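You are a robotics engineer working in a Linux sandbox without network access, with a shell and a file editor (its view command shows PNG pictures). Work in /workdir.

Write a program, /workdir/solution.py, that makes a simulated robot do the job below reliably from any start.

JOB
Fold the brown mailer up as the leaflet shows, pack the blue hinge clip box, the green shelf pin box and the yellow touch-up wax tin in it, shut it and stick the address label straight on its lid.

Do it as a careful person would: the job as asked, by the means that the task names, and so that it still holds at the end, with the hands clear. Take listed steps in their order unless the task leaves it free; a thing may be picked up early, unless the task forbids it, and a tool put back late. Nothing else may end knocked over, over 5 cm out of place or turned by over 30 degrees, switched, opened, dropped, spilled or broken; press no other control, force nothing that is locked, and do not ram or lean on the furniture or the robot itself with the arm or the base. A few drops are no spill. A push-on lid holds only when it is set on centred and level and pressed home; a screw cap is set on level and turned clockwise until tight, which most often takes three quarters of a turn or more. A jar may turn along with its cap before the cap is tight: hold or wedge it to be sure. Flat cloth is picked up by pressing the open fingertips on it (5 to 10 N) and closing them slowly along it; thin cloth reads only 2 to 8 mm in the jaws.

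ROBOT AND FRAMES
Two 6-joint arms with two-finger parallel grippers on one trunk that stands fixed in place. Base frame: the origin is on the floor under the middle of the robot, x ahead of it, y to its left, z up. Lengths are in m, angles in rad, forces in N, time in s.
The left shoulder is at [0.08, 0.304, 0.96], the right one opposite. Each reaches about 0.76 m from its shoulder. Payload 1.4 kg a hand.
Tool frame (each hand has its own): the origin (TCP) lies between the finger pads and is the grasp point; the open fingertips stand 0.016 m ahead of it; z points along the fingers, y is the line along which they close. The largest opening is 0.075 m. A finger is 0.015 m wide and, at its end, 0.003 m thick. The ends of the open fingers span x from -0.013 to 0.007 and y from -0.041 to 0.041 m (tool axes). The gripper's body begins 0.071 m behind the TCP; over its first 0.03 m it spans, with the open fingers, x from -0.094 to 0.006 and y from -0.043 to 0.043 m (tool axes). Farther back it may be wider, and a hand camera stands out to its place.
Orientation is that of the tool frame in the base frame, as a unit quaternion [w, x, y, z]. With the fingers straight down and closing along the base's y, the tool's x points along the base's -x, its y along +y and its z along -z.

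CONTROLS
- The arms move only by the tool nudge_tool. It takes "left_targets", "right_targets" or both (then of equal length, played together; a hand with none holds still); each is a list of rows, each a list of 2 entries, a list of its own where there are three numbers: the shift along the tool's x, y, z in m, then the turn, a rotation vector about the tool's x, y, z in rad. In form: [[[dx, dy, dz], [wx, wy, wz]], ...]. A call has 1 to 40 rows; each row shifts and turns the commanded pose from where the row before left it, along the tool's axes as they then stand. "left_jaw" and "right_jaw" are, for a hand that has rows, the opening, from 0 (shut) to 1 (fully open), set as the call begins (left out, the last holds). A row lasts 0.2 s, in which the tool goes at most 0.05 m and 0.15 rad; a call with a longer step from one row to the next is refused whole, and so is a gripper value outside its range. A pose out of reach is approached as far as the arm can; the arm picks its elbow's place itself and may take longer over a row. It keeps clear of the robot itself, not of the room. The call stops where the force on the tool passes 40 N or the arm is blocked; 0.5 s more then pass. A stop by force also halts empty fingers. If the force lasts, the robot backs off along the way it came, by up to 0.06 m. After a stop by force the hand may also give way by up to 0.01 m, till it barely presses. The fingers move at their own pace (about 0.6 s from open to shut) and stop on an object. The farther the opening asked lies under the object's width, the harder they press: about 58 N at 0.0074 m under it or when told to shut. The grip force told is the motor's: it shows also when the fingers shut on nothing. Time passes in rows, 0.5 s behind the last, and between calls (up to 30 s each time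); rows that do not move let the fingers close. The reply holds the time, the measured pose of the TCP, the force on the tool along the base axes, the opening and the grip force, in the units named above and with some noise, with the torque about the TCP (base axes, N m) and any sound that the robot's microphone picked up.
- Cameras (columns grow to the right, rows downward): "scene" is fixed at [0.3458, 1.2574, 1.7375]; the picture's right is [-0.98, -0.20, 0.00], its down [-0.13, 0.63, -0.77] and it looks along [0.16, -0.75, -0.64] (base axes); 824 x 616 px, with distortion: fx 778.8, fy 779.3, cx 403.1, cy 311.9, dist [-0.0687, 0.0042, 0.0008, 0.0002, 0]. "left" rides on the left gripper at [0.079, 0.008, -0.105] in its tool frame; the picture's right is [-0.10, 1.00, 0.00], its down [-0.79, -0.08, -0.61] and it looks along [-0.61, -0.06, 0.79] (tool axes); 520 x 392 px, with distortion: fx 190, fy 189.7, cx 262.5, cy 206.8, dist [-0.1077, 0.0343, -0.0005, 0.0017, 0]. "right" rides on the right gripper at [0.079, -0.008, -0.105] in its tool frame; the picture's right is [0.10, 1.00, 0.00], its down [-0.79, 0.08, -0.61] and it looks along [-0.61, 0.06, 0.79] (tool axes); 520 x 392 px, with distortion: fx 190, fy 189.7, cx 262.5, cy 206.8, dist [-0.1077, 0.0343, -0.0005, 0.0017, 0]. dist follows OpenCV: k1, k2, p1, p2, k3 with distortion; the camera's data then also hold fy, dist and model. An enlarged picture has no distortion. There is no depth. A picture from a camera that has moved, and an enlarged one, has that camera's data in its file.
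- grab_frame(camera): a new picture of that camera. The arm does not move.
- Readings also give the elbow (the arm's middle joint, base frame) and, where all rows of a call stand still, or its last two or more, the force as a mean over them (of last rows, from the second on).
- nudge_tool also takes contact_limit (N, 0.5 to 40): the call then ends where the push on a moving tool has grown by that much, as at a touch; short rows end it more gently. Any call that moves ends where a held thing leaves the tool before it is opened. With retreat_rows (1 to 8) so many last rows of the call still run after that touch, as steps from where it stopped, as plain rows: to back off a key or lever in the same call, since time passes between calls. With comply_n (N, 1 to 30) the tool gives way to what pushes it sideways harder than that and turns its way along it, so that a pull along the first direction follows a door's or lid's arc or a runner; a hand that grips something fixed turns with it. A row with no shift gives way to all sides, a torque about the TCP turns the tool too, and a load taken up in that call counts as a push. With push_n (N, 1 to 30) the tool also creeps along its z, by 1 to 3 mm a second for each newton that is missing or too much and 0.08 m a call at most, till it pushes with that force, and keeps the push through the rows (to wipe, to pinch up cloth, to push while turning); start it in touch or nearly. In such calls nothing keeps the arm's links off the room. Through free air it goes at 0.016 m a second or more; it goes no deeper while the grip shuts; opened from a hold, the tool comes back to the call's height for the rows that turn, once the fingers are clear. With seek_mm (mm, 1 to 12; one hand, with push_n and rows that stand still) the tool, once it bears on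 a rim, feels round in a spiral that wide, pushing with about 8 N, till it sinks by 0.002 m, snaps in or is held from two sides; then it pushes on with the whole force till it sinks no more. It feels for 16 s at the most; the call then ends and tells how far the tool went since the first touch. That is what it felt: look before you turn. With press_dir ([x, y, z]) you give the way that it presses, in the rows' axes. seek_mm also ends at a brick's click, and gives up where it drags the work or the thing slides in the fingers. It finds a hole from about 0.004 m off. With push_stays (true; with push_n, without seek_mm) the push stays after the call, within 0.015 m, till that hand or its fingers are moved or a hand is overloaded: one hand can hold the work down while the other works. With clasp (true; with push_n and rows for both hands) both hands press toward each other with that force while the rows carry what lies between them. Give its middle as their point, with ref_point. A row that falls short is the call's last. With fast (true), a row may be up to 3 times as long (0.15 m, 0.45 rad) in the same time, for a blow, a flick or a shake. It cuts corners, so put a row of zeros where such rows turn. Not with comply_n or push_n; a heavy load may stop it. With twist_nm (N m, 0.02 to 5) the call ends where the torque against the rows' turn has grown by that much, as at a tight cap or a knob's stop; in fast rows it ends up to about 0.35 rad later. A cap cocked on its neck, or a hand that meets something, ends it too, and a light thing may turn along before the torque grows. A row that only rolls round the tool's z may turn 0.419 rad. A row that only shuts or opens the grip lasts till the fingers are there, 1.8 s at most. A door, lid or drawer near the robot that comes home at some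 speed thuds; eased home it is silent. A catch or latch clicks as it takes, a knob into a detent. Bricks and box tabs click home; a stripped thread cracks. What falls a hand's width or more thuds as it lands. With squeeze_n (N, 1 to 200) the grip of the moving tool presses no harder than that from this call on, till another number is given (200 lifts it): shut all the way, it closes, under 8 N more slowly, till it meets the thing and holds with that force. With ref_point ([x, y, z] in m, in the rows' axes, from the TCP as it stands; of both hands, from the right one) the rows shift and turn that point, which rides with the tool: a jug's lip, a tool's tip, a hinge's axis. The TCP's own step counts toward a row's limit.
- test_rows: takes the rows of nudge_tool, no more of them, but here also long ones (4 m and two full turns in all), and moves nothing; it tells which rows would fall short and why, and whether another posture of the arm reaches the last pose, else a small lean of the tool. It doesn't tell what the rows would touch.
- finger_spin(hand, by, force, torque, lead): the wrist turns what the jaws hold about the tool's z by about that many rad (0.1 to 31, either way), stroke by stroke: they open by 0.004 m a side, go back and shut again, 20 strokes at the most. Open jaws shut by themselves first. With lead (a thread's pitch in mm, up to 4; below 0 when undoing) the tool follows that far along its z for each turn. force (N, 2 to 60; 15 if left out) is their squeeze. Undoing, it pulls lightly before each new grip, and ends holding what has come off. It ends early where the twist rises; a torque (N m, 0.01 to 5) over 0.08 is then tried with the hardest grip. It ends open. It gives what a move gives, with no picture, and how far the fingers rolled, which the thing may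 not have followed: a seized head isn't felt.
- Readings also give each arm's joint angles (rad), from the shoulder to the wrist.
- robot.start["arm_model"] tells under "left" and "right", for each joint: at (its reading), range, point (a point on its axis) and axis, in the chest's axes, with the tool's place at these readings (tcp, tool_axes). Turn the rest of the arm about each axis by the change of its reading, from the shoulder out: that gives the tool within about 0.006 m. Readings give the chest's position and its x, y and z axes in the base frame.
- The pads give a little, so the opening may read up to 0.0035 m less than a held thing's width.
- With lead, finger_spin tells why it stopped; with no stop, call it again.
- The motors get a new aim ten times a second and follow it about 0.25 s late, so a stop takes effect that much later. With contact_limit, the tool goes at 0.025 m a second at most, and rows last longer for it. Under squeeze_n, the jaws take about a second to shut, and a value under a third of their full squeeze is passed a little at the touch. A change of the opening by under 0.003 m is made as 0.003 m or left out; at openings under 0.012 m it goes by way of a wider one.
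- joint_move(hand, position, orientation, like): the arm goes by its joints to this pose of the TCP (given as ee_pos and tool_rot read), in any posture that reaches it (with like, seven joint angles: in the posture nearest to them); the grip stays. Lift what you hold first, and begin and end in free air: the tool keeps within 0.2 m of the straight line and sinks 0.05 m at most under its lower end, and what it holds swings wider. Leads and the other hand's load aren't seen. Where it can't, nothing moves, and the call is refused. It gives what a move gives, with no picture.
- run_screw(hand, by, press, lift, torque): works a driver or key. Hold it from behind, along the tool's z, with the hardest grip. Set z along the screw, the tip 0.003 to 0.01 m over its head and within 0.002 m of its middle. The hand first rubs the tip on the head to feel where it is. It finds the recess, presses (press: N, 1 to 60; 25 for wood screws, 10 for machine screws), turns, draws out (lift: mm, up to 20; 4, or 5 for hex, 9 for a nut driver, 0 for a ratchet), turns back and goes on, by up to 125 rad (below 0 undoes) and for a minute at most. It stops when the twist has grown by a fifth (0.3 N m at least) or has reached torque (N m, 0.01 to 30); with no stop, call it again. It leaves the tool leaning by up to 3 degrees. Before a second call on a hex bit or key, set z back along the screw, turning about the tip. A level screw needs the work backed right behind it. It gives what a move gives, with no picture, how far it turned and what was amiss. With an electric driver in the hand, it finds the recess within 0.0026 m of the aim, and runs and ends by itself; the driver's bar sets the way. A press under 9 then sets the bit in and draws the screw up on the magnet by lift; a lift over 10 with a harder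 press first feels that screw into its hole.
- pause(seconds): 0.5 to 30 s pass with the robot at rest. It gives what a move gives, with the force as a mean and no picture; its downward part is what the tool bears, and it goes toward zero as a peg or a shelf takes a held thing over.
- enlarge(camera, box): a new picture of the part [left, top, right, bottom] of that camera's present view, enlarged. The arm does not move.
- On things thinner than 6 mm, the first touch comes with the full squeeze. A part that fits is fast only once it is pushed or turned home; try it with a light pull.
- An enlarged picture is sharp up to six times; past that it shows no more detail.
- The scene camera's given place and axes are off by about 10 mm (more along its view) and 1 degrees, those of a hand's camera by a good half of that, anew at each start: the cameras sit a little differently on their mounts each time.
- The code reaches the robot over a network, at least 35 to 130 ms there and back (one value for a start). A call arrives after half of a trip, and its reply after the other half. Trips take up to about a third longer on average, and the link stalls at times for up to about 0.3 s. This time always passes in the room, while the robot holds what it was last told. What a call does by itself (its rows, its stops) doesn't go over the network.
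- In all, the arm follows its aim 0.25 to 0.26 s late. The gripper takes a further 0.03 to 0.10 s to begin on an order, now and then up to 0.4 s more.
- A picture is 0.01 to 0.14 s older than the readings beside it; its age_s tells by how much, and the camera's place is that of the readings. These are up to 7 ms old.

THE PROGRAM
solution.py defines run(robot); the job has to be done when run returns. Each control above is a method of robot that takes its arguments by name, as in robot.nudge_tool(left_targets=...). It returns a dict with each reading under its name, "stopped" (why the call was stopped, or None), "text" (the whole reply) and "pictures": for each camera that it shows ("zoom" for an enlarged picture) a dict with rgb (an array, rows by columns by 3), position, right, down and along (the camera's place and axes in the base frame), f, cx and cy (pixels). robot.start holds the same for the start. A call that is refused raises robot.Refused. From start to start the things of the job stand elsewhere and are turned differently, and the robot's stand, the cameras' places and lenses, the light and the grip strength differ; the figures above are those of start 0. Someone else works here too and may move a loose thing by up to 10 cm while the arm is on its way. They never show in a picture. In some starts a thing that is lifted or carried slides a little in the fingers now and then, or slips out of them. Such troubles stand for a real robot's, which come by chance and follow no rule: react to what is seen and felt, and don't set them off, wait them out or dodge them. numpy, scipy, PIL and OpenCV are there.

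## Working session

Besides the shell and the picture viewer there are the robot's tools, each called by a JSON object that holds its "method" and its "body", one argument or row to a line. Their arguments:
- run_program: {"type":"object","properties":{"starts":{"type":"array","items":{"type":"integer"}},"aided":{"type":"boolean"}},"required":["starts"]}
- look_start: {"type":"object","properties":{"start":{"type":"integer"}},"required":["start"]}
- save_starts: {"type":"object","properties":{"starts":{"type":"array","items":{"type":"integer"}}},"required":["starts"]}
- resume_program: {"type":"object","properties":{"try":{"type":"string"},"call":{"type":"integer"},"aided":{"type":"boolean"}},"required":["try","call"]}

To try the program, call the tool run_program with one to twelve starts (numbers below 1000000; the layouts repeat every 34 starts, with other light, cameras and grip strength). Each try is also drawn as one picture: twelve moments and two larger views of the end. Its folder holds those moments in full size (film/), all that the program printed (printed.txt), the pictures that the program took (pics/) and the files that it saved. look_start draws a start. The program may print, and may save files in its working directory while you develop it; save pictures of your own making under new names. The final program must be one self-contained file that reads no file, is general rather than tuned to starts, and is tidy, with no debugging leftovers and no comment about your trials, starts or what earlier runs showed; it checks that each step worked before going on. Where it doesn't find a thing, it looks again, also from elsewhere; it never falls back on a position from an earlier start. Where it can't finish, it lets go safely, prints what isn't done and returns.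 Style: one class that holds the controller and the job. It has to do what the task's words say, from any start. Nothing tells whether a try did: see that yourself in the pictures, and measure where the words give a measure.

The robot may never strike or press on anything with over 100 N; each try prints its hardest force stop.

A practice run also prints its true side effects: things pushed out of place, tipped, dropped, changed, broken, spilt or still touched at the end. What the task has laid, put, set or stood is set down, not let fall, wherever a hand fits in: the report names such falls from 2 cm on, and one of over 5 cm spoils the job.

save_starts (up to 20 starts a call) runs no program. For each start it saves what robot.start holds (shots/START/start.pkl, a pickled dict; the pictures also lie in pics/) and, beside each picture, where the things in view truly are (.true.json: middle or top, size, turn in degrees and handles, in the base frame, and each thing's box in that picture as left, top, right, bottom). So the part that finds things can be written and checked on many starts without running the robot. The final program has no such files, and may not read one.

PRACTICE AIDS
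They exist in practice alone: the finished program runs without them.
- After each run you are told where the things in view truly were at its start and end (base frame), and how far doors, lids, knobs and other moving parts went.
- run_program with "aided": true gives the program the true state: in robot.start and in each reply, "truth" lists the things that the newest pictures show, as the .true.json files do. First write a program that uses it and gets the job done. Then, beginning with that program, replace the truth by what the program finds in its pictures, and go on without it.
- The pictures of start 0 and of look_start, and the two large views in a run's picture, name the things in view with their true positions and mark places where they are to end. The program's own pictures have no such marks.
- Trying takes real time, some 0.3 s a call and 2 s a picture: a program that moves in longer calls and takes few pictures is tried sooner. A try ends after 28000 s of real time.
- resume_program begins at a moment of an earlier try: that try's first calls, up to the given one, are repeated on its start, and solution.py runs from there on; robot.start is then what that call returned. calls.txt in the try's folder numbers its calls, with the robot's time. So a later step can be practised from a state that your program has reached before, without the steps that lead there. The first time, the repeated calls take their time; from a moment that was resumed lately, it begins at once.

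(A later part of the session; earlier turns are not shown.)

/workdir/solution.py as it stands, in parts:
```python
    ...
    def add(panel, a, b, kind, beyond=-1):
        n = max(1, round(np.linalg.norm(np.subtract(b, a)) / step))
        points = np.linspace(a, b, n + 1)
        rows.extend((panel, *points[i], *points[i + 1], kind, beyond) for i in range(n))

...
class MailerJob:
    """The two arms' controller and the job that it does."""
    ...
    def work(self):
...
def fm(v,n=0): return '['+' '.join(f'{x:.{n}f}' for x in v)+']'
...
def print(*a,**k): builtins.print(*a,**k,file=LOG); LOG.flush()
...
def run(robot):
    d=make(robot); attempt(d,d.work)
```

```bash
cd /workdir && cat src/e_fold.py | tail -c +29001; cat src/f_shut.py src/z_dev.py
```

```text
    # ------------------------------------------------------------ shutting

    def pinch(self, hand, above, grip, jaw=0.45, squeeze=20):
        """Comes to the grip by way of the poses above it and shuts the jaws. Tells whether they hold card."""
        self.go({hand: above}, jaws={hand: jaw})
        self.go({hand: [grip]}, speed=0.08)
        self.go({}, jaws={hand: 0}, still=6, squeeze_n=squeeze)
        return self.pinches(hand)

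    def let_go(self, hand, away, jaw=0.45):
        self.go({hand: [self.arms[hand].aim]})
        self.go({}, jaws={hand: jaw}, still=2, squeeze_n=200)
        if away:
            self.go({hand: away}, still=1)

    def hold_wall(self, hand, above, grip):
        """Takes a wall between the jaws and presses the box down by it."""
        if not self.holds_at(hand, grip):
            self.arms[hand].holding = True
            self.pinch(hand, above, grip, squeeze=40)
            self.go({hand: [(grip[0], -13 * UP)]})

    def hold_side(self, hand):
        *above, grip = (self.astride(hand, 0.095, z, 0, 38, y=y) for y, z in ((-0.05, 0.13), (-0.02, 0.08), (-0.02, 0.036)))
        self.hold_wall(hand, above, grip)

    def hold_front(self, hand):
        *above, grip = (self.spot(hand, out, -WALL_Y - 0.003, z, 0, 52, 90) for out, z in ((0.08, 0.13), (0.06, 0.08), (0.045, 0.038)))
        self.hold_wall(hand, above, grip)

    def on_lid(self, along, ahead, lid=None):
        """The Y and Z of the point so far along the lid from its crease and so far ahead of it."""
        (cw, sw), lid = cos_sin(self.angles['back wall']), self.angles['lid'] if lid is None else lid
        c, s = cos_sin(self.angles['back wall'] + lid)
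        return WALL_Y + WALL_SPAN * cw + along * c - ahead * s, CARD / 2 + WALL_SPAN * sw + along * s + ahead * c

    def wing_grip(self, hand, angle, r=0.024, up=0.0):
        (c, s), toward = cos_sin(angle), max(angle, -8)
        y, z = self.on_lid(0.06, r * s)
        return self.spot(hand, WING_X + r * c, y, z + up, toward, 52, 90 - toward)

    def turn_wing(self, hand, goal):
        """Takes the lid's wing between the jaws and turns it to this angle. Tells whether they got hold of it."""
        start = self.angles[f'{hand} wing']
        above = [self.wing_grip(hand, start, 0.075, up) for up in (0.06, 0.015)]
        if not self.pinch(hand, above, self.wing_grip(hand, start), 0.5 + max(0, -start - 8) / 100):
            self.let_go(hand, above[::-1], 0.6)
            return False
        self.log('pinched', hand)
        self.follow(hand, [self.wing_grip(hand, angle) for angle in np.linspace(start, goal, 7)[1:]])
        self.log('turned', hand)
        return True

    def clear_wing(self, hand):
        """Bends the lid's wing back if it stands in the side wall's way."""
        name = f'{hand} wing'
        for _ in range(3):
            self.watch({name: (-45, 60), 'back wall': (60, 95)})
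            if self.angles[name] < 8:
                return
            self.hold_down(OTHER[hand], *SIDE_HOLD)
            if self.turn_wing(hand, -28):
                self.wait(4)
                self.follow(hand, [self.wing_grip(hand, -4)])
                self.let_go(hand, [self.wing_grip(hand, -4, 0.075, up) for up in (0.015, 0.04)])
            self.park(*HANDS)

    def fold_wing(self, hand, dwell):
        """Turns the lid's wing forward between the jaws, then pushes it on with the outer finger till it is nearly flat."""
        name, half = f'{hand} wing', 0.014

        def pushed(angle, push=0.0, off=0.0):
            c, s = cos_sin(angle)
            return self.spot(hand, WING_X + 0.034 * c + (0.002 + off) * s - half,
                             *self.on_lid(0.06, 0.034 * s - (0.002 + off) * c, np.interp(angle, (100, 150), (0, -6))),
                             90, 52, 0, (-push * s, -push * c, 0))
        if self.angles[name] >= 60:
            behind = pushed(self.angles[name], 0, 0.008)
            self.go({hand: [self.shifted(hand, behind, 0, y, z) for y, z in ((-0.06, 0.04), (-0.04, 0), (0, 0))]},
                    jaws={hand: 2 * half / OPENING})
        elif not self.turn_wing(hand, 92):
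            return
        self.follow(hand, [pushed(92, 1)], speed=0.03, jaws={hand: 2 * half / OPENING}, still=2, squeeze_n=200)
        self.overbend(hand, pushed, 92, 160, 0.05, dwell)
        self.go({hand: [pushed(85), self.shifted(hand, pushed(85), 0, -0.05, 0.01)]}, speed=0.1)
        self.angles[name] = 88

    def across_lid(self, hand, y, z, pitch, force=(0, 0, 0), back=0.0):
        """A pose whose jaws close across the lid's far edge. The point given lies so far back of their middle."""
        s, (c, sn) = SIDE[hand], cos_sin(pitch)
        R = rexp([np.radians(pitch), 0, 0]) @ axes(lean(180, 30) * [s, 1, 1], [s, 0, 0])
        M = self.box @ tip_at([s * 0.025, y - back * c, z - back * sn], R)
        return self.within_reach(hand, M), self.box[:3, :3] @ force

    def fold_tuck(self, hand):
        """Turns the tuck flap forward between the jaws, then pushes it on with the upper finger."""
        half, lean = 0.012, 14

        def held(angle, lid, r=0.034, push=0.0):
            c, s = cos_sin(angle)
            return self.across_lid(hand, *self.on_lid(LID_SPAN + r * c, r * s, lid), max(angle + lid, 8), (0, push, 0))

        def pushed(angle, push=0.0):
            c, s = cos_sin(angle)
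            return self.across_lid(hand, *self.on_lid(LID_SPAN + 0.038 * c + 0.002 * s, 0.038 * s - 0.002 * c, lean),
                                   np.interp(angle, (60, 90), (72, 55)), (0, np.interp(angle, (60, 120), (0.1, 0.55)) * push, -push), half)
        start, lid = self.angles['tuck flap'], self.angles['lid']
        if not self.pinch(hand, [held(start, lid, 0.075)], held(start, lid), 0.5, 30):
            return self.let_go(hand, [held(start, lid, 0.075)])
        self.log('pinched', hand)
        self.follow(hand, [held(angle, 0, push=angle / 70) for angle in np.linspace(start, 75, 6)[1:]])
        self.log('turned', hand)
        self.wait(7)
        self.follow(hand, [held(60, lean, 0.038)], speed=0.04, still=1)
        self.log('leant', hand)
        self.follow(hand, [pushed(61, 1.5)], speed=0.02, jaws={hand: 2 * half / OPENING}, still=1, squeeze_n=200)
        self.log('opened', hand)
        for angles in ((70, 80, 90), (100, 105), (110, 115)):
            self.go({hand: [pushed(angle, np.interp(angle, (60, 80, 115), (2, 5, 7.5))) for angle in angles]}, speed=0.04, still=1)
            self.log(f'push {angles[-1]}', hand)
            if self.tip(hand)[2] < 0.152:
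                break
        self.wait(5)
        self.go({hand: [pushed(angles[-1] - 12, 2), pushed(65), self.shifted(hand, pushed(60), 0.02, -0.04, 0.02)]}, speed=0.1)
        self.angles.update({'tuck flap': 68, 'lid': 4})

    def lower_lid(self, hand, lead):
        """Carries the lid down with the tuck flap bent far in between the parted jaws. Tells whether the flap went in.

        The front fingertip has to stay on the flap's face: past its edge the jaws would clamp it.
        """
        arm, lid, turn = self.arms[hand], self.angles['lid'], 1.8

        def wedged(lid, depth, push=0.0, turn=0.0):
            c, s = cos_sin(lid)
            return self.across_lid(hand, *self.on_lid(LID_SPAN - depth, 0.033, lid), np.interp(lid, (16, 68), (12, 42)),
                                   (0, push * s - turn * c, -push * c - turn * s), -arm.jaw * OPENING / 2)

        def part(opening):
            """The order for the jaws, if they are not at this opening."""
            before, arm.jaw = arm.jaw, opening / OPENING
            return {hand: arm.jaw} if arm.jaw != before else None

        def lag(lid):
            """How far the fingertip trails its aim along the lid, and round the lid's crease."""
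            (c, s), (_, y, z) = cos_sin(lid), self.box[:3, :3].T @ (self.fingertip(hand) - apply(arm.aim, TIP))
            return z * c - y * s, y * c + z * s

        def sink(lid, depth, opening, least, turn=0.0):
            """Pushes harder till the fingertip is so deep. Tells the push that it took."""
            for push in np.arange(least, 7.5, 0.7):
                self.go(jaws=part(opening), paths={hand: [wedged(lid, depth, push, turn)]}, speed=0.04, still=1)
                self.log(f'sink {push:.1f} {lag(lid)[0] * 1e3:.0f} w{self.reading["right_gripper_width"]}', hand)
                if lag(lid)[0] < 0.0035:
                    break
            return push

        def give_up():
            self.go({hand: [arm.aim]}, jaws={hand: 1}, still=3)
            self.go({hand: [wedged(min(lid, 30), depth) for depth in (0, -0.06)]}, speed=0.06)
            return False
        self.go(jaws=part(0.05), paths={hand: [wedged(lid, -0.06)]})
        self.go({hand: [wedged(lid, -0.03), wedged(lid + lead, 0, 2.5)]}, speed=0.05)
        push = sink(lid + lead, 0.011, 0.05, 3)
        if lag(lid)[0] > 0.007:
            return give_up()
        lid = min(lid + 12, 62)
        push = sink(lid, 0.017, 0.036, push - 0.3, 0.8)
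        for goal, opening in ((28, 0.036), (42, 0.036), (55, 0.04), (68, 0.04), (68, 0.04), (68, 0.04)):
            if goal > lid or (goal == lid and lag(lid)[1] > 0.008):
                push, turn = np.clip(push + 150 * lag(lid)[0], 1.5, 5.5), np.clip(turn + 200 * (lag(lid)[1] - 0.004), 1.8, 6)
                self.go(jaws=part(opening), paths={hand: [wedged(angle, np.interp(angle, (40, 68), (0.017, 0.014)), push, turn)
                                                          for angle in np.linspace(lid, goal, 3)[1:]]}, speed=0.07, still=1)
                lid = goal
                self.log(f'moved {push:.1f} {turn:.1f} {fm(np.array(lag(lid)) * 1e3)} w{self.reading["right_gripper_width"]}', hand)
        if lag(lid)[1] > 0.012:
            return give_up()
        self.go({hand: [self.on_top(hand, 69, 24, 2, 0.022)]}, speed=0.04)
        self.log('over', hand)
        return True

    def on_top(self, hand, lid, pitch, push, half=0.032):
        """The pose in which the rear finger presses on the lid."""
        c, s = cos_sin(lid)
        return self.across_lid(hand, *self.on_lid(0.068, -0.002, lid), pitch, (0, -push * c, -push * s), half)

    def press_lid(self, hand):
        """Presses the lid home. Tells whether it went all the way down."""
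        clear = self.shifted(hand, self.on_top(hand, 90, 8, 0), z=0.09)
        if self.angles['lid'] > 66:
            self.go({hand: [clear, self.on_top(hand, 66, 12, 0)]}, jaws={hand: 0.064 / OPENING})
        self.go({hand: [self.on_top(hand, 71, 12, 2.5)]}, speed=0.02, jaws={hand: 0.064 / OPENING}, still=1)
        self.log('in', hand)
        self.go({hand: [self.on_top(hand, *u) for u in ((80, 10, 5), (90, 8, 8), (90, 8, 14))]}, speed=0.04, still=2)
        self.wait(10)
        self.log('down', hand)
        down = self.tip(hand)[2] < LID_Z + 0.003
        self.go({hand: [self.on_top(hand, 90, 8, 0), clear]}, speed=0.1)
        return down

import pickle,base64,zlib,time
np.set_printoptions(precision=4,suppress=True,linewidth=200)
def fm(v,n=0): return '['+' '.join(f'{x:.{n}f}' for x in v)+']'
SHORT=lambda k:''.join(w[0] for w in k.split()) if ' ' in k else k
REC=[]
class Dev(MailerJob):
    def __init__(s,robot,ck=None):
        s.n=0; s.truth={}; s.warned=None; s.clicks=0; s.carrying=False; s.trouble=None; s.places={}
        if ck is None: super().__init__(robot)
        else:
            s.__dict__.update(pickle.loads(zlib.decompress(base64.b64decode(ck)))); s.robot=robot; s.angles={**dict.fromkeys(NAMES[1:],0.0),**s.angles}
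            for a in s.arms.values(): a.holding=getattr(a,'holding',a.force[2]<-10)
            if 'station' not in s.__dict__: s.station=s.box; s.leaflet=on_bench(1.5,0,-90)
        s.take(robot.start)
    def take(s,r):
        for t in r.get('truth',[]): s.truth[t['name'].replace('brown mailer ','').replace('lid wing','wing')]=dict(t,n=s.n)
    def call(s,control,**a):
        try: r=super().call(control,**a)
        except s.robot.Refused as e:
            print('   REFUSED',s.n,control,str(e)[:200]); raise
        s.n+=1; s.take(r)
        REC.append(dict(n=s.n,control=control,**{h:dict(q=s.read_joints(h),qd=s.arms[h].q-s.arms[h].offset,lag=s.arms[h].lag.copy(),sent=s.arms[h].sent,F=s.arms[h].force,read=s.read_pose(h),f=s.reading[h+'_force']) for h in HANDS}))
        if control in('nudge_tool','joint_move','pause'):
            ex=[l for l in r['text'].split('\n') if l and not l.startswith(('t:','left_','right_','stops so far','hardest press','chest','left joints','right joints'))]
            if ex: print('   !!',s.n,' | '.join(ex)[:260])
        for c,p in (r.get('pictures') or {}).items():
            cam=a.get('camera',c); cv2.imwrite(f'p{s.n:03d}_{cam}.png',p['rgb'][:,:,::-1])
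            v=s.view_of(cam,p)
            pickle.dump(dict({k:x for k,x in p.items() if k!='rgb'},cam=cam,prior=v.prior,q=getattr(v,'q',None),truth=s.truth,n=s.n,box=s.box,angles=s.angles),open(f'p{s.n:03d}_{cam}.pkl','wb'))
        return r
    def command_for(s,hand,aim,force):
        M=super().command_for(hand,aim,force); arm=s.arms[hand]; e=gap(forward(arm.model,arm.q)[0],aim)
        if (e[0]>0.002 or e[1]>0.02) and s.warned!=(s.n,hand): s.warned=(s.n,hand); print('   IK',s.n+1,hand,fm(e,3),fm(arm.q,2))
        return M
    def measure(s,views,box,spans,guesses):
        ok=super().measure(views,box,spans,guesses); f=s.fit; g=list(guesses[0])
        print(f"{s.n:3d} {'recog' if g else 'track'} {f.score:.2f} n{f.count:.0f}",' '.join(f'{SHORT(n)}:{f.angles.get(n,0):.0f}' for n in dict.fromkeys([*(spans or {}),*g])),'|',s.state()); return ok
    def shot(s,*a): pass
    def peek(s,h='left'): s.look(h); s.log('peek')
    def checkpoint(s,name):
        d={k:v for k,v in s.__dict__.items() if k not in('robot','survey','sightings','views','fit')}; d['survey']=[]; d['sightings']=[]
        d['reading']={k:v for k,v in s.reading.items() if k not in('pictures','truth')}
        pickle.dump(d,open(f'ck_{name}.pkl','wb')); print(f'== {name} call {s.n} t={s.reading["t"]:.0f}')
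    def tbox(s):
        m=s.truth['brown mailer']; return on_bench(*m['centre'][:2],m['yaw'])
    def now(s,n): return s.truth[n]['now']
    def changed(s,k,v):
        if abs(v-s.__dict__.setdefault('shown',{}).get(k,0))<1.5: return False
        s.shown[k]=v; return True
    def state(s):
        if 'brown mailer' not in s.truth: return ''
        m=s.truth['brown mailer']; D=inverse(s.box)@s.tbox()
        return ' '.join(f"{SHORT(k)}={t['now']:.0f}" for k,t in sorted(s.truth.items()) if 'now' in t and s.changed(k,t['now']))+f" dbox{fm([*D[:2,3]*1e3,heading_of(D)])}"+(f" tilt{m['tilt']}" if m['tilt'] else '')
    def log(s,tag,h=None):
        o=''
        if h:
            arm=s.arms[h]; M=s.true_pose(h); tip=apply(inverse(s.box)@M,TIP); c=apply(inverse(s.box)@arm.aim,TIP)
            F=s.felt(h)
            o=f"{h[0]} tip{fm(tip*1e3)} err{fm((tip-c)*1e3)} F{fm(s.box[:3,:3].T@F)} f{max(np.linalg.norm(s.reading[x+'_force']) for x in HANDS):.0f}"
        print(f"{s.n:3d} {tag} {o}",s.state())
    def shot0(s,p=(0,0,0.04),half=0.16):
        c=s.scene_pic; d=apply(s.box,p)-c['position']; z=d@c['along']; u=c['cx']+c['f']*(d@c['right'])/z; v=c['cy']+c['f']*(d@c['down'])/z; k=half*c['f']/z
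        u=np.clip(u,k*1.33,823-k*1.33); v=np.clip(v,k,615-k)
        return s.call('enlarge',camera='scene',box=[int(b) for b in (u-k*1.33,v-k,u+k*1.33,v+k)])
import builtins,traceback
LOG=open('log.txt','w')
def print(*a,**k): builtins.print(*a,**k,file=LOG); LOG.flush()
def attempt(d,f):
    try: f()
    except Exception as e:
        print(traceback.format_exc()); builtins.print('FAIL',d.n,repr(e)[:200])
    else: builtins.print('ok',d.n,open('log.txt').read().strip().split('\n')[-1][:150])
def make(robot):
    d=Dev(robot,CK)
    if CK is None: d.scene_pic={k:v for k,v in robot.start['pictures']['scene'].items() if k!='rgb'}
    return d
def lab(d,tag):
    t=d.truth['address label']; B=inverse(d.tbox()); print(d.n,tag,'label',fm(apply(B,t['centre'])*1e3),f"yaw{wrap(t['yaw']-d.truth['brown mailer']['yaw']):.0f} tilt{t['tilt']}",fm((np.array(t['foot_top_z'])-BENCH)*1e3),*[h[0]+fm(apply(B@d.true_pose(h),TIP)*1e3) for h in HANDS],d.state())
Dev.lab=lab

def ilog(d,item):
    t=d.truth.get(item.name); P=d.places.get(item.name)
    if t is None or P is None: return
    print(d.n,item.colour,'true',fm(np.array(t['centre'])*1e3),f"{t['yaw']:.0f} tilt{t.get('tilt',0)} err",fm((P[:2,3]-t['centre'][:2])*1e3),f"{wrap(heading_of(P)-t['yaw'],180):.0f}",'inbox',fm(apply(inverse(d.tbox()),t['centre'])*1e3),f"{wrap(t['yaw']-heading_of(d.tbox()),180):.0f}",'' if t['n']==d.n else 'OLD')
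Dev.ilog=ilog

def lab2(d):
    t=d.truth['address label']; print(d.n,'label err',fm(apply(inverse(d.label),t['centre'])*1e3),f"{wrap(t['yaw']-heading_of(d.label)):.0f}")
Dev.lab2=lab2
```

```bash
cd /workdir && cat src/g_pack.py src/h_label.py
```

```text
    # ------------------------------------------------------------ handling the items

    def leeway(self, hand, M):
        """How far the joints stay off their limits at this pose, and the arm off the robot's body, in rad or dm."""
        model = self.arms[hand].model
        q, error = solve_joints(model, M, model.at)
        places = forward(model, q)[2]
        balls = ((places[3], 0.108), (places[4], 0.114), (apply(M, [0.087, 0, -0.118]), 0.07), (apply(M, [-0.09, 0, -0.08]), 0.11))
        return -1 if error > 0.001 else min(
            *(q - model.limits[:, 0] - 0.08), *(model.limits[:, 1] - 0.08 - q), q[2] - STRAIGHTEST,
            *(10 * (np.linalg.norm(np.maximum(p[::2] - BODY_CORNER, 0)) - radius) for p, radius in balls))

    def reachable(self, hand, M):
        return self.leeway(hand, M) > 0

    def bearing(self, hand, M):
        x, y, _ = M[:3, 3] - self.arms[hand].model.points[0]
        return np.degrees(np.arctan2(y, x))

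    def overlook(self, hand, x, y, height=0.24):
        """Takes a picture of the bench round this place from well above it."""
        heading = self.bearing(hand, pose(p=[x, y, 0]))
        self.go({hand: [self.within_reach(hand, tip_at([x, y, BENCH + height], axes(-UP, turn_z(heading) @ [-1, 0, 0])))]},
                jaws={hand: 1}, still=2)
        return self.look(hand)

    def sight_item(self, item, views, near=None):
        """Takes up the item's place from the view that shows it best. Tells whether one does."""
        best = max((locate_item(view, item, near) for view in views), key=lambda f: (f.score - 0.4) * min(f.pixels, 50))
        if best.score > 0.42:
            self.places[item.name] = best.pose
        return best.score > 0.42

    def search_item(self, item):
        for x, y in ITEM_LOOKOUTS:
            if self.sight_item(item, [self.overlook('left', x, y)]):
                return
        raise Unfinished(f'the {item.name} is not to be seen')

    def item_grip(self, place, tilt, up=0.0):
        """The hand's pose to hold an item that lies at this place, with the fingers leant along its length."""
        return place @ tip_at([0.007 * cos_sin(tilt)[1], 0, 0.0065 + up], axes(lean(0, tilt), [-1, 0, 0]))

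    def can_grip(self, item, place, tilt):
        """Whether the left hand gets to the item at this place without meeting the others, the leaflet or the standing box."""
        blocks = [(self.places[other.name], np.array(other.size) * [0.5, 0.5, 1])
                  for other in ITEMS if other is not item and other.name in self.places]
        blocks.append((self.leaflet @ pose(axes(LEAFLET_SLOPE, [1, 0, 0]), [0, -LEAFLET[1] / 2, 0]), (LEAFLET[0] / 2, 0, 0.3)))
        if self.angles['back wall'] > 45:
            blocks += [(self.box, (0.1, 0.06, 0.062)), (self.box @ pose(p=[0, 0.06, 0]), (0.14, 0.012, 0.225))]
        M = self.item_grip(place, tilt)
        return all(np.linalg.norm(np.maximum(np.abs(apply(inverse(frame) @ M, middle)) - half, 0)) > radius
                   for frame, half in blocks for *middle, radius in HAND_BALLS) and all(
            self.reachable('left', self.item_grip(place, tilt, up)) for up in (0, 0.05))

    def grip_choices(self, item, tilts, place=None):
        """The item's place, turned the way that the fingers are to lean, and their tilt, for each grip in reach."""
        place = self.places[item.name] if place is None else place
        bearing = self.bearing('left', place)
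        turn = wrap(heading_of(place) - bearing, 180)
        turns = (0, 30, -30, 70, -70) if item.round else (turn, wrap(turn + 180))
        choices = [(on_bench(*place[:2, 3], bearing + turn), tilt) for tilt in tilts for turn in turns]
        return [choice for choice in choices if self.can_grip(item, *choice)]

    def pick_up(self, item, tilts):
        """Comes down on the item, looking again on the way, and lifts it. Tells the tilt, or None if it is not held."""
        hand, heights = 'left', [0.09, 0.035]
        for _ in range(6):
            choices = self.grip_choices(item, tilts)
            if not choices:
                return None
            place, tilt = choices[0]
            if not heights:
                break
            if gap(self.arms[hand].aim, self.item_grip(place, tilt, 0.09))[0] > 0.07:
                self.rise(hand, 0.11)
            self.go({hand: [self.within_reach(hand, self.item_grip(place, tilt, heights.pop(0)))]}, jaws={hand: 1}, still=2)
            self.refind(item)
            if np.linalg.norm(self.places[item.name][:3, 3] - place[:3, 3]) > 0.025:
                heights = [0.09, 0.035]
        if self.descend(hand, [self.item_grip(place, tilt, up) for up in (0.022, 0.001)]) is None:
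            return None
        self.log('around', hand)
        self.go({}, jaws={hand: 0}, still=7, squeeze_n=12)
        self.carrying = self.holds(item)
        self.log(f'width {self.reading["left_gripper_width"]}', hand)
        if not self.carrying:
            self.go({}, jaws={hand: 1}, still=3, squeeze_n=200)
        self.go({hand: [self.item_grip(place, tilt, 0.03)]}, speed=0.08)
        return tilt if self.holds(item) else None

    def holds(self, item):
        return -0.006 < self.reading['left_gripper_width'] - item.size[1] < 0.003

    def height(self, hand):
        return apply(self.arms[hand].aim, TIP)[2] - BENCH

    def rise(self, hand, height):
        """Takes the fingertips straight up to this height, if they are lower."""
        lack = height - self.height(hand)
        if lack > 0.005:
            self.go({hand: [self.shifted(hand, self.arms[hand].aim, z=lack)]})

    def release(self, item, room):
        self.carrying = False
        self.go({}, jaws={'left': (item.size[1] + room) / OPENING}, still=3, squeeze_n=200)

    def free_spots(self, item, tilt):
        """The places on the bench that fingers at this tilt reach, the nearest ones that are in nobody's way first."""
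        spots = PLAN[cv2.erode(np.uint8(self.wood), cv2.getStructuringElement(cv2.MORPH_ELLIPSE, (11, 11))) > 0]
        far = np.linalg.norm((spots - self.arms['left'].model.points[0])[:, :2], axis=1)
        spots = spots[(spots[:, 0] > self.plan.route[0][0, 3] - 0.06) & (spots[:, 0] < 0.62) & (spots[:, 1] > 0.15)
                      & (far < 0.53 + 0.25 * cos_sin(tilt)[1])]
        room = np.minimum(room_left(spots, self.plan) - item.radius, self.apart(item, spots))
        way = np.linalg.norm(spots - self.places[item.name][:3, 3], axis=1)
        return spots[np.argsort(way + 20 * np.maximum(0.018 - room, 0))][:300]

    def apart(self, item, spots):
        """How much room the item would leave to the other ones at each of these spots."""
        return np.min([np.linalg.norm(spots - self.places[other.name][:3, 3], axis=1) - item.radius - other.radius
                       for other in ITEMS if other is not item], 0)

    def free_place(self, item, tilt):
        """Where to put the item that is held at this tilt, so that it can be gripped for packing."""
        for spot in self.free_spots(item, min(tilt, item.tilts[0])):
            for turn in (0, 25, -25):
                place = on_bench(*spot[:2], self.bearing('left', pose(p=spot)) + turn)
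                if self.can_grip(item, place, tilt) and self.can_grip(item, place, item.tilts[0]):
                    return place
        return self.places[item.name]

    def draw(self, item, press=8):
        """Presses the fingertips on an item that can't be gripped where it lies, and drags it to where it can."""
        hand, start = 'left', self.places[item.name]
        bearing, near = self.bearing(hand, start), min(self.apart(item, start[None, :3, 3])[0], 0) - 0.001
        goals = (spot for spot in self.free_spots(item, 12) if self.grip_choices(item, ASIDE_TILTS, pose(start[:3, :3], spot))
                 and self.apart(item, np.linspace(start[:3, 3], spot, 12)).min() > near)
        for goal in goals:
            for tilt, roll in DRAW_ATTITUDES:
                R = axes(lean(bearing, tilt), turn_z(bearing + roll) @ [-1, 0, 0])
                first, last = (tip_at(p + UP * item.size[2], R) for p in (start[:3, 3], goal))
                if self.reachable(hand, first) and self.reachable(hand, last):
                    force = press * (0.4 * unit(goal - start[:3, 3] + 1e-6) - UP)
                    self.rise(hand, 0.11)
                    self.go({hand: [self.shifted(hand, first, z=z) for z in (0.08, 0.015)]}, jaws={hand: 0})
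                    self.go({hand: [first, (first, -press * UP), (first, force), (last, force), last]}, speed=0.06, still=1)
                    self.places[item.name] = pose(start[:3, :3], goal)
                    return
        raise Unfinished(f'the {item.name} is out of reach')

    def set_aside(self, item):
        """One try to move the item to a free place."""
        if not self.grip_choices(item, ASIDE_TILTS):
            self.draw(item)
        elif (tilt := self.pick_up(item, ASIDE_TILTS)) is not None:
            self.put_down(item, self.free_place(item, tilt), tilt)
        self.rise('left', 0.09)
        self.refind(item)

    def put_down(self, item, place, tilt):
        self.go({'left': [self.item_grip(place, tilt, max(0.03, self.height('left') - 0.007))]}, speed=0.15)
        if self.holds(item):
            self.go({'left': [self.item_grip(place, tilt, 0.012)]}, speed=0.08)
            self.go({'left': [(self.item_grip(place, tilt), -2 * UP)]}, speed=0.02, still=1)
            self.places[item.name] = place
        self.release(item, OPENING)

    def refind(self, item):
        if not self.sight_item(item, [self.look('left')], self.places[item.name][:3, 3]):
            self.search_item(item)
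        self.ilog(item)

    def look_in(self):
        hand = 'left'
        self.go({hand: [self.spot(hand, -0.015, -0.03, 0.15, 0, 0, 88)]}, jaws={hand: 0}, still=2)
        return self.look(hand)

    def descend(self, hand, aims):
        """Goes from aim to aim, making up at each for what the soft joints leave. None if something is in the way."""
        trim = np.zeros(3)
        for aim in aims:
            for _ in range(3):
                moved = self.go({hand: [pose(p=trim) @ aim]}, speed=0.06, still=1)
                off = apply(aim, TIP) - self.fingertip(hand)
                print('     off', fm(self.box[:3,:3].T@off*1e3), 'trim', fm(self.box[:3,:3].T@trim*1e3))
                if not moved or off[2] < -0.007 or off[2] + trim[2] < -0.009:
                    return None
                if np.linalg.norm(off) < 0.002:
                    break
                trim = np.clip(trim + 0.7 * off, -0.012, 0.012)
        return trim

    def put_in(self, item, tilt):
        """Lowers the item that is held into the first of its berths that is free, and lets go."""
        def at(x, y, z):
            return self.item_grip(self.box @ pose(turn_z(90), [x, y, CARD]), tilt, z)
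        hand, (x, y, *_) = 'left', item.berths[0]
        if not self.go({hand: [at(-0.23, -0.025, 0.035), at(-0.19, -0.025, 0.085)]}, speed=0.15, still=1):
            return
        self.watch()
        self.go({hand: [at(x, y - 0.02, 0.085), at(x, y - 0.004, 0.074)]}, speed=0.12, still=1)
        self.track(cameras=[hand])
        for x, y, floor, *end in item.berths:
            if not self.holds(item):
                return
            trim = self.descend(hand, [at(x, y, z) for z in (0.068, 0.048, 0.027) if z > floor + 0.02]
                                + [at(x, y, floor + 0.005)])
            self.log('down', hand)
            if trim is not None:
                self.go({hand: [pose(p=trim) @ at(*end, floor + z) for z in (0.004, 0)]}, speed=0.03, still=2)
                self.log('set', hand)
                if self.fingertip(hand)[2] - BENCH < self.height(hand) + 0.007:
                    break
            self.rise(hand, 0.08)
        else:
            return self.rise(hand, 0.1)
        path = [at(*end, floor)]
        self.release(item, 0.005)
        if item.shove:
            finger = TIP + [0, item.size[1] / 2 + 0.0025, 0]
            rolled = tip_at(apply(path[0], finger), rexp(self.box[:3, 1] * -0.3) @ path[0][:3, :3], finger)
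            path += [self.shifted(hand, rolled, 0, 0, 0.002), self.shifted(hand, rolled, -item.shove - 0.0025, 0, 0.002),
                     self.shifted(hand, rolled, 0.005 - item.shove, 0, 0.004)]
        path += [self.shifted(hand, path[-1], 0, -0.004, 0.03), self.shifted(hand, path[-1], 0, -0.012, 0.085)]
        self.go({hand: [pose(p=trim) @ M for M in path[1:]]}, speed=0.05)

    # ------------------------------------------------------------ labelling

    def at_label(self, grip, y, z):
        """The hand's pose with the fingertip at this place of the label's frame."""
        return self.label @ tip_at([0, y, z], label_attitude(*grip))

    def label_grip(self):
        """The plainest way to take the label that leaves the arm some leeway."""
        def leeway(grip):
            return min(0.1, *(self.leeway('right', self.at_label(grip, y, z))
                              for y, z in ((-0.07, 0.09), (-0.055, 0), (-0.026, 0.004), (-0.01, 0.07))))
        return max(LABEL_GRIPS, key=leeway)

    def labelling_place(self, grip):
        """Where the shut box is to lie so that the hand can lay the label on it with this grip."""
        def leeway(box):
            return min(0.12, *(self.leeway('right', box @ laying(grip, *u)) for u in ((LABEL_DROOP, 0.068, 0.06), (8,), (8, 0.105, 0.03))))
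        return max((on_bench(*self.plan.rest[:2, 3], heading) for heading in (-88, -79, -70, -62)), key=leeway)

    def take_label(self, grip):
        """Pinches the label's free end and peels it off. Tells how far right of its middle it is held, or None."""
        hand, at = 'right', partial(self.at_label, grip)
        self.overlook(hand, *self.label[:2, 3], 0.22)
        self.go({hand: [at(-0.07, 0.09)]}, jaws={hand: 0.45}, still=2)
        found = fit_label(self.look(hand), self.label, True)
        self.log(f'label {found.score:.2f} {fm(apply(inverse(self.label), found.pose[:3, 3]) * 1e3)} {heading_of(inverse(self.label) @ found.pose):.0f}')
        if found.score < 0.2 or np.greater(gap(found.pose, self.label), (0.02, 0.2)).any():
            return None
        self.label = found.pose
        self.lab2()
        self.go({hand: [at(-0.062, 0.025)]}, speed=0.1)
        self.descend(hand, [at(-0.06, 0.002), at(-0.036, -0.001), at(-0.026, 0.002)])
        self.log('around', hand)
        self.go({}, jaws={hand: 0}, still=6, squeeze_n=20)
        self.log(f'shut {self.reading[hand + "_gripper_width"]}', hand)
        aside = apply(inverse(self.label) @ self.true_pose(hand), TIP)[0]
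        for path in (((-0.027, 0.02), (-0.015, 0.045)), ((-0.01, 0.07), (-0.03, 0.11))):
            self.follow(hand, [at(*point) for point in path], speed=0.04, still=1)
        view = self.look(hand)
        self.log(f'left {fit_label(view, self.label, True).score:.2f} {locate_label(view).score:.2f} {self.reading[hand + "_gripper_width"]}')
        if fit_label(view, self.label, True).score < 0.3 and locate_label(view).score < 0.6:
            return aside
        self.go({}, jaws={hand: 0.45}, still=2, squeeze_n=200)
        return None

    def return_label(self, grip):
        """Puts the label that is held back on the feeder."""
        path = [self.at_label(grip, *point) for point in ((-0.03, 0.11), (-0.015, 0.045), (-0.026, 0.004), (-0.07, 0.004))]
        self.go({'right': path[:3]}, speed=0.08)
        self.let_go('right', path[3:])

    def lay_label(self, grip, aside):
        """Sets the label's far end on the lid, lowers the rest, and lets go while the left hand holds it down."""
        def at(*place):
            return self.box @ pose(p=[aside, 0, 0]) @ laying(grip, *place)

        def finger(z, push=0, out=0.0):
            return self.spot('left', out - LABEL_X, 0.026, LID_Z + z, *LABEL_HOLD, (0, 0, -push))
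        self.watch(cameras=['left'])
        self.go({'right': [at(LABEL_DROOP, 0.068, 0.06)]}, speed=0.12, still=1)
        self.watch(cameras=['left'])
        self.go({'right': [at(LABEL_DROOP, 0.068, 0.015)]}, speed=0.12, still=1)
        self.lab('above')
        self.go({'right': [at(LABEL_DROOP, 0.068, -0.002)]}, speed=0.03, still=1)
        self.lab('touch')
        self.follow('right', [at(slope) for slope in np.linspace(LABEL_DROOP, 8, 5)[1:]], speed=0.03, still=1)
        self.lab('laid')
        self.go({'left': [finger(0.06, out=0.04), finger(0.015, out=0.005)]}, jaws={'left': 0})
        self.go({'left': [finger(0.002), finger(0.002, 8)]}, speed=0.04, still=2)
        self.lab('held')
        self.go({}, jaws={'right': 0.16}, still=2, squeeze_n=200)
        self.lab('open')
        self.follow('right', [self.shifted('right', at(8), 0, -0.02, 0.002), self.shifted('right', at(8), 0, -0.04, 0.03)], speed=0.03, still=1)
        self.lab('off')
        self.go({'left': [finger(0.002), finger(0.015), finger(0.06, out=0.08)]}, speed=0.08)
        self.go({'right': [self.shifted('right', at(8), 0.05, -0.03, 0.1), self.lookout('right')]})

    def rub_label(self):
        """Presses the label on with the left hand's fingertips, row by row."""
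        for opening, rows in ((0.014, (0.03, 0.01, -0.01, -0.03)), (0.044, (-0.031, -0.01, 0.01, 0.031))):
            path = [self.spot('left', -LABEL_X, y, LID_Z + z, 90, 0, 0, (0, 0, -push))
                    for y in rows for z, push in ((0.014, 0), (0, 0), (0, 9), (0, 9), (0, 0), (0.014, 0))]
            self.go({'left': path[:1]}, jaws={'left': opening / OPENING})
            self.go({'left': path}, speed=0.07)
            self.lab('dabbed')
        self.go({'left': [self.shifted('left', path[-1], z=0.05), self.lookout('left')]}, still=1)
```

```bash
cd /workdir && cat src/i_job.py; cat e1.py; cat summ.py; cat ed.py
```

```text
    # ------------------------------------------------------------ the job

    def find_label(self):
        """Looks for the label from above till two looks from different places agree."""
        seen = [locate_label(view) for view in self.survey if view.camera == 'right']
        for x, y in LABEL_LOOKOUTS:
            found = locate_label(self.overlook('right', x, y, 0.27))
            self.log(f'label {found.score:.2f} {fm(found.pose[:3, 3] * 1e3)} {heading_of(found.pose):.0f}')
            if found.score > 0.3 and any(f.score > 0.2 and np.less(gap(f.pose, found.pose), (0.025, 0.3)).all() for f in seen):
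                self.label = found.pose
                return
            seen.append(found)
        raise Unfinished('the label is not to be seen')

    def find_items(self):
        """Looks over the left of the bench for the items, for free wood and for the leaflet."""
        views = [self.overlook('left', x, y) for x, y in ITEM_LOOKOUTS[:2]]
        self.wood = bench_map(self.survey + views, self.box)
        views += [view for view in self.survey if view.camera == 'left']
        for item in ITEMS:
            if not self.sight_item(item, views):
                self.search_item(item)
            self.ilog(item)
        found = locate_leaflet(views[:2] + views[-2:])
        if found.score < 0.4:
            found = locate_leaflet([self.overlook('left', x, y, 0.28) for x, y in ITEM_LOOKOUTS[2:]])
        self.leaflet = found.pose
        self.log(f'leaflet {found.score:.2f} {fm(found.pose[:2, 3] * 1e3)} {heading_of(found.pose):.0f}')

    def in_the_way(self, item):
        return room_left(outline_of(self.places[item.name], item.size), self.plan).min() < 0.008

    def make_room(self):
        """Plans where the mailer is to lie, and moves the items out of its way."""
        self.find_label()
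        self.find_items()
        self.plan = plan_places(self.box, self.label, self.leaflet)
        self.log('plan ' + ' '.join(fm([*M[:2, 3] * 1e3, heading_of(M)]) for M in self.plan.route + [self.plan.walls, self.plan.right, self.plan.rest]))
        for _ in range(9):
            blocking = [item for item in ITEMS if self.in_the_way(item)]
            if not blocking:
                self.checkpoint('room')
                return
            self.set_aside(max(blocking, key=lambda item: self.places[item.name][1, 3]))
        raise Unfinished('there is no room to fold the mailer')

    def fold_box(self):
        self.go_on_at(self.plan.route[1])
        for station in self.plan.route[2:]:
            self.bring(station)
        self.park(*HANDS)
        self.watch()
        self.checkpoint('dragged')
        self.fold_wall('back wall')
        if self.plan.back is not self.plan.walls:
            self.go_on_at(self.plan.walls)
        self.fold_wall('front wall')
        self.checkpoint('walls')
        self.fold_ears('left')
        self.go_on_at(self.plan.ears)
        self.fold_ears('right')
        self.go_on_at(self.plan.right)
        self.checkpoint('ears')
        self.fold_side('right')
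        self.go_on_at(self.plan.rest)
        self.checkpoint('rside')
        self.fold_side('left')
        self.watch()
        self.checkpoint('sides')

    def lies_inside(self, item):
        view = self.look_in()
        self.measure([view], self.box, None, [()])
        share = colour_inside(view, self.box, item.colour, CARD + item.size[2]) / np.prod(item.size[:2])
        self.log(f'inside {share:.2f}')
        self.ilog(item)
        return share > 0.25

    def pack(self, item):
        for _ in range(6):
            self.rise('left', 0.14)
            self.keep_place()
            self.overlook('left', *self.places[item.name][:2, 3])
            self.refind(item)
            if (np.abs(apply(inverse(self.box), self.places[item.name][:3, 3])[:2]) < (0.09, 0.055)).all():
                break
            if not self.grip_choices(item, item.tilts):
                self.set_aside(item)
            elif (tilt := self.pick_up(item, item.tilts)) is not None:
                try:
                    self.put_in(item, tilt)
                finally:
                    kept = self.carrying and self.holds(item)
                    if kept:
                        self.put_down(item, self.free_place(item, tilt), tilt)
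                    self.carrying = False
                if not kept and self.lies_inside(item):
                    break
        else:
            raise Unfinished(f'the {item.name} is not packed')
        self.places[item.name] = self.box
        self.checkpoint(item.colour)

    def fold_wings(self):
        for hand in (*HANDS, 'left'):
            name = f'{hand} wing'
            self.park(*HANDS)
            self.watch({'left wing': (-45, 120), 'right wing': (-45, 120), 'lid': (-3, 25)})
            for attempt in tries(5, lambda: self.angles[name] > 86, f'the {name} does not stay in'):
                self.keep_place()
                (self.hold_side if hand == 'left' else self.hold_front)(OTHER[hand])
                self.fold_wing(hand, 7 + 3 * attempt)
                self.park(hand)
                self.watch({name: (-45, 130), 'lid': (-3, 25)}, [hand])
        self.park(*HANDS)

    def bend_tuck(self):
        self.checkpoint('wings')
        for _ in tries(4, lambda: self.angles['tuck flap'] > 48, 'the tuck flap does not stay in'):
            self.keep_place()
            self.hold_front('left')
            self.go({'right': [self.spot('right', 0.1, -0.03, 0.24, 45, 35, 50)]})
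            self.fold_tuck('right')
            self.park('right')
            self.watch({'tuck flap': (0, 100), 'lid': (-3, 25)}, ['right'])
        self.park(*HANDS)
        self.watch({'lid': (-3, 25)})

    def shut_lid(self):
        self.checkpoint('flaps')
        down = False
        for attempt in tries(6, lambda: self.angles['lid'] > (86 if down else 88.5) and self.match > 0.55, 'the lid is not shut'):
            self.keep_place()
            self.go({'left': [self.spot('left', 0.25, -0.01, 0.16, 20, 22, 30)],
                     'right': [self.spot('right', 0.1, -0.03, 0.24, 45, 35, 50)]})
            down = (self.angles['lid'] > 66 or self.lower_lid('right', (5, 2, 8)[attempt % 3])) and self.press_lid('right')
            self.park(*HANDS)
            still_open = any(colour_inside(view, self.box, colour, LID_Z) > 4.5e-4
                             for view in map(self.look, HANDS) for colour in ('blue', 'green'))
            states = OPEN_LID if still_open else ((91, 90), (72, 100), *OPEN_LID[2:])
            self.watch(guesses=[{'lid': lid, 'tuck flap': tuck} for lid, tuck in states])
        self.angles.update({'lid': 91, 'tuck flap': 90})

    def label_box(self):
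        self.checkpoint('shut')
        for attempt in range(6):
            if attempt:
                self.find_label()
            grip = self.label_grip()
            self.log(f'grip {grip} {heading_of(self.labelling_place(grip)):.0f}')
            self.station = self.labelling_place(grip)
            if np.greater(gap(self.box, self.station), (0.025, 0.08)).any():
                self.go_on_at(self.station)
            if (aside := self.take_label(grip)) is not None:
                break
        else:
            raise Unfinished('the label does not come off the feeder')
        self.checkpoint('held')
        try:
            self.lay_label(grip, aside)
        except Unfinished:
            self.return_label(grip)
            raise
        self.rub_label()
        self.park(*HANDS)
        self.watch()
        wanted = self.box @ pose(p=[LABEL_X, 0, LID_Z])
        found = max((fit_label(self.look(hand), wanted, False) for hand in HANDS), key=lambda fit: fit.score)
        self.lab(f'end {found.score:.2f} {fm(apply(inverse(wanted), found.pose[:3, 3]) * 1e3)} {heading_of(inverse(wanted) @ found.pose):.0f}')
        if found.score < 0.08 or np.greater(gap(found.pose, wanted), (0.015, 0.14)).any():
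            raise Unfinished('the label does not lie straight on the lid')

    def stand_back(self):
        """Lets go of the card and takes both hands clear."""
        with suppress(self.robot.Refused):
            for hand in HANDS:
                if not self.arms[hand].holding:
                    self.let_go(hand, [])
                    self.rise(hand, 0.15)
            self.park(*HANDS)

    def work(self):
        steps = [('find the mailer', self.calibrate), ('make room', self.make_room), ('fold the mailer up', self.fold_box),
                 *((f'pack the {item.name}', partial(self.pack, item)) for item in ITEMS),
                 ("fold the lid's wings", self.fold_wings), ('bend the tuck flap', self.bend_tuck),
                 ('shut the lid', self.shut_lid), ('stick the label on', self.label_box)]
        for done, (_, step) in enumerate(steps):
            try:
                step()
            except (Unfinished, self.robot.Refused) as trouble:
                self.log(traceback.format_exc())
                if self.box is not None:
                    self.stand_back()
                print(f'Stopped: {trouble}. Not done: {", ".join(name for name, _ in steps[done:])}.')
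                return
        print('The mailer is folded, packed, shut and labelled.')
def run(robot):
    d=make(robot); attempt(d,d.work)
import sys,glob,re
for d in sorted(glob.glob(f'/workdir/runs/{int(sys.argv[1]):03d}_*'),key=lambda d:int(d.split('start')[-1])):
    L=open(d+'/log.txt').read().split('\n'); ck=[(l.split()[1],int(l.split()[3])) for l in L if l.startswith('== ')]
    last=0; o=[]
    for n,c in ck: o.append(f'{n}:{c-last}'); last=c
    stops=[re.search(r'(\d+ N|blocked|out of reach)',l) for l in L if '!!' in l and 'left the tool' not in l and 'heard' not in l]
    err=[l for l in L if 'Unfinished:' in l or 'Error' in l or 'Refused' in l]
    end=[re.sub(r' l\[.*','',l) for l in L if ' end ' in l]
    print(d.split('start')[-1],' '.join(o),'|',','.join(m[1] if m else '?' for m in stops),'|',(err or end or [''])[-1][-75:])
def sub(f,*pairs):
    f='/workdir/src/'+f+'.py'; s=open(f).read()
    for a,b in zip(pairs[::2],pairs[1::2]):
        assert s.count(a)>=1,(f,a[:60]); s=s.replace(a,b)
    open(f,'w').write(s)
def cut(f,a,b,new):
    f='/workdir/src/'+f+'.py'; s=open(f).read(); i=s.index(a); j=s.index(b,i) if b else len(s); open(f,'w').write(s[:i]+new+s[j:])
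```

```bash
cd /workdir && cat > mkfinal.py <<'EOF'
#!/usr/bin/env python3
"""Builds the clean solution.py from src/."""
import ast,glob,re,sys,py_compile
src=''.join(open(f).read() for f in sorted(glob.glob('/workdir/src/[a-x]_*.py')))
DEV={'log','shot','lab','lab2','ilog','checkpoint'}
def is_dev(n):
    if isinstance(n,ast.Expr) and isinstance(n.value,ast.Call):
        f=n.value.func
        if isinstance(f,ast.Attribute) and isinstance(f.value,ast.Name) and f.value.id=='self' and f.attr in DEV: return True
        if isinstance(f,ast.Name) and f.id=='print' and 'fm(' in ast.unparse(n): return True
    if isinstance(n,ast.For) and all(is_dev(b) for b in n.body): return True
    if isinstance(n,ast.Assign) and ast.unparse(n.targets[0]) in('self.fit','self.misfit'): return True
    return False
drop=set()
for n in ast.walk(ast.parse(src)):
    if is_dev(n): drop|=set(range(n.lineno,n.end_lineno+1))
out=''.join(l for i,l in enumerate(src.splitlines(True),1) if i not in drop)
out+='\n\ndef run(robot):\n    MailerJob(robot).work()\n'
dest=sys.argv[1] if len(sys.argv)>1 else '/workdir/solution.py'
open(dest,'w').write(out); py_compile.compile(dest,doraise=True)
# ---- checks
import builtins,collections
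T=ast.parse(out); L=out.split('\n')
loads=collections.Counter(n.id for n in ast.walk(T) if isinstance(n,ast.Name) and isinstance(n.ctx,ast.Load))
attrs=collections.Counter(n.attr for n in ast.walk(T) if isinstance(n,ast.Attribute) and isinstance(n.ctx,ast.Load))
top=set()
for n in T.body:
    if isinstance(n,(ast.FunctionDef,ast.ClassDef)): top.add(n.name)
    elif isinstance(n,ast.Assign): top|={x.id for t in n.targets for x in ast.walk(t) if isinstance(x,ast.Name)}
    elif isinstance(n,(ast.Import,ast.ImportFrom)): top|={a.asname or a.name for a in n.names}
for n in sorted(top):
    if not loads[n] and n!='run': print('unused global',n)
cls=[n for n in T.body if isinstance(n,ast.ClassDef) and n.name=='MailerJob'][0]
methods={m.name for m in cls.body if isinstance(m,ast.FunctionDef)}
for m in methods:
    if not attrs[m] and m!='__init__': print('unused method',m)
stored={n.attr for n in ast.walk(T) if isinstance(n,ast.Attribute) and isinstance(n.ctx,ast.Store)}
stored|={k.arg for n in ast.walk(T) if isinstance(n,ast.Call) and getattr(n.func,'id','')=='SimpleNamespace' for k in n.keywords}
for a in sorted(stored):
    if not attrs[a]: print('attribute never read',a)
for n in ast.walk(T):
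    if isinstance(n,ast.Attribute) and getattr(n.value,'id','')=='self' and n.attr not in methods|stored: print('unknown self.',n.attr,n.lineno)
def scope(f,outer):
    args={a.arg for a in f.args.args+f.args.kwonlyargs}|{a.arg for a in(f.args.vararg,f.args.kwarg) if a}
    st={n.id for n in ast.walk(f) if isinstance(n,ast.Name) and isinstance(n.ctx,ast.Store)}
    st|={n.name for n in ast.walk(f) if isinstance(n,(ast.FunctionDef,ast.ExceptHandler)) and n is not f and n.name}
    inner={a.arg for n in ast.walk(f) if isinstance(n,ast.arguments) for a in n.args+[x for x in(n.vararg,n.kwarg) if x]}
    ld={n.id for n in ast.walk(f) if isinstance(n,ast.Name) and isinstance(n.ctx,ast.Load)}
    for n in (args|st|inner)-ld-{'_','self'}: print('unused local',f.name,n)
    for n in ld-args-st-inner-outer-set(dir(builtins)): print('undefined',f.name,n)
    for n in (args|st)&outer: print('shadows',f.name,n)
    for a in args-{'self'}:
        pass
for f in [n for n in T.body+cls.body if isinstance(n,ast.FunctionDef)]: scope(f,top)
for i,l in enumerate(L,1):
    if len(l)>120: print('long',i,len(l))
    if l!=l.rstrip(): print('trailing',i)
for n in T.body:
    if isinstance(n,(ast.FunctionDef,ast.ClassDef)):
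        k=n.lineno-2
        while L[k].startswith('#'): k-=1
        if not(L[k]=='' and (L[k-1]=='' and L[k-2]!='' or L[k-1].startswith('# ---'))): print('blank lines before',n.name)
        if n.end_lineno<len(L)-1 and (L[n.end_lineno]!='' or L[n.end_lineno+1]!=''): print('blank lines after',n.name)
print(len(L),'lines')
EOF
chmod +x mkfinal.py && ./mkfinal.py /workdir/final_try.py
```

```text
unused method felt
attribute never read hit
attribute never read rgb
shadows fold_tuck lean
long 327 121
long 431 152
long 456 122
long 514 121
long 526 123
long 628 123
long 667 124
long 676 121
long 684 123
long 741 123
long 795 121
long 798 132
long 912 125
long 922 121
long 927 122
long 1002 127
long 1056 121
long 1061 123
long 1132 121
long 1134 122
long 1141 122
long 1169 121
long 1216 126
long 1363 124
long 1411 123
long 1413 133
long 1419 131
long 1454 132
long 1476 122
long 1513 124
long 1522 129
long 1587 124
long 1591 135
long 1630 124
long 1667 139
long 1676 131
long 1680 127
long 1726 125
long 1727 127
long 1728 124
long 1759 131
long 1774 123
long 1796 127
long 1799 127
long 1828 124
long 1885 126
long 1895 124
long 1967 121
long 1988 139
long 2014 123
long 2034 144
long 2054 127
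long 2163 130
long 2167 123
long 2210 123
blank lines after label_attitude
blank lines before laying
blank lines after room_left
2227 lines
```

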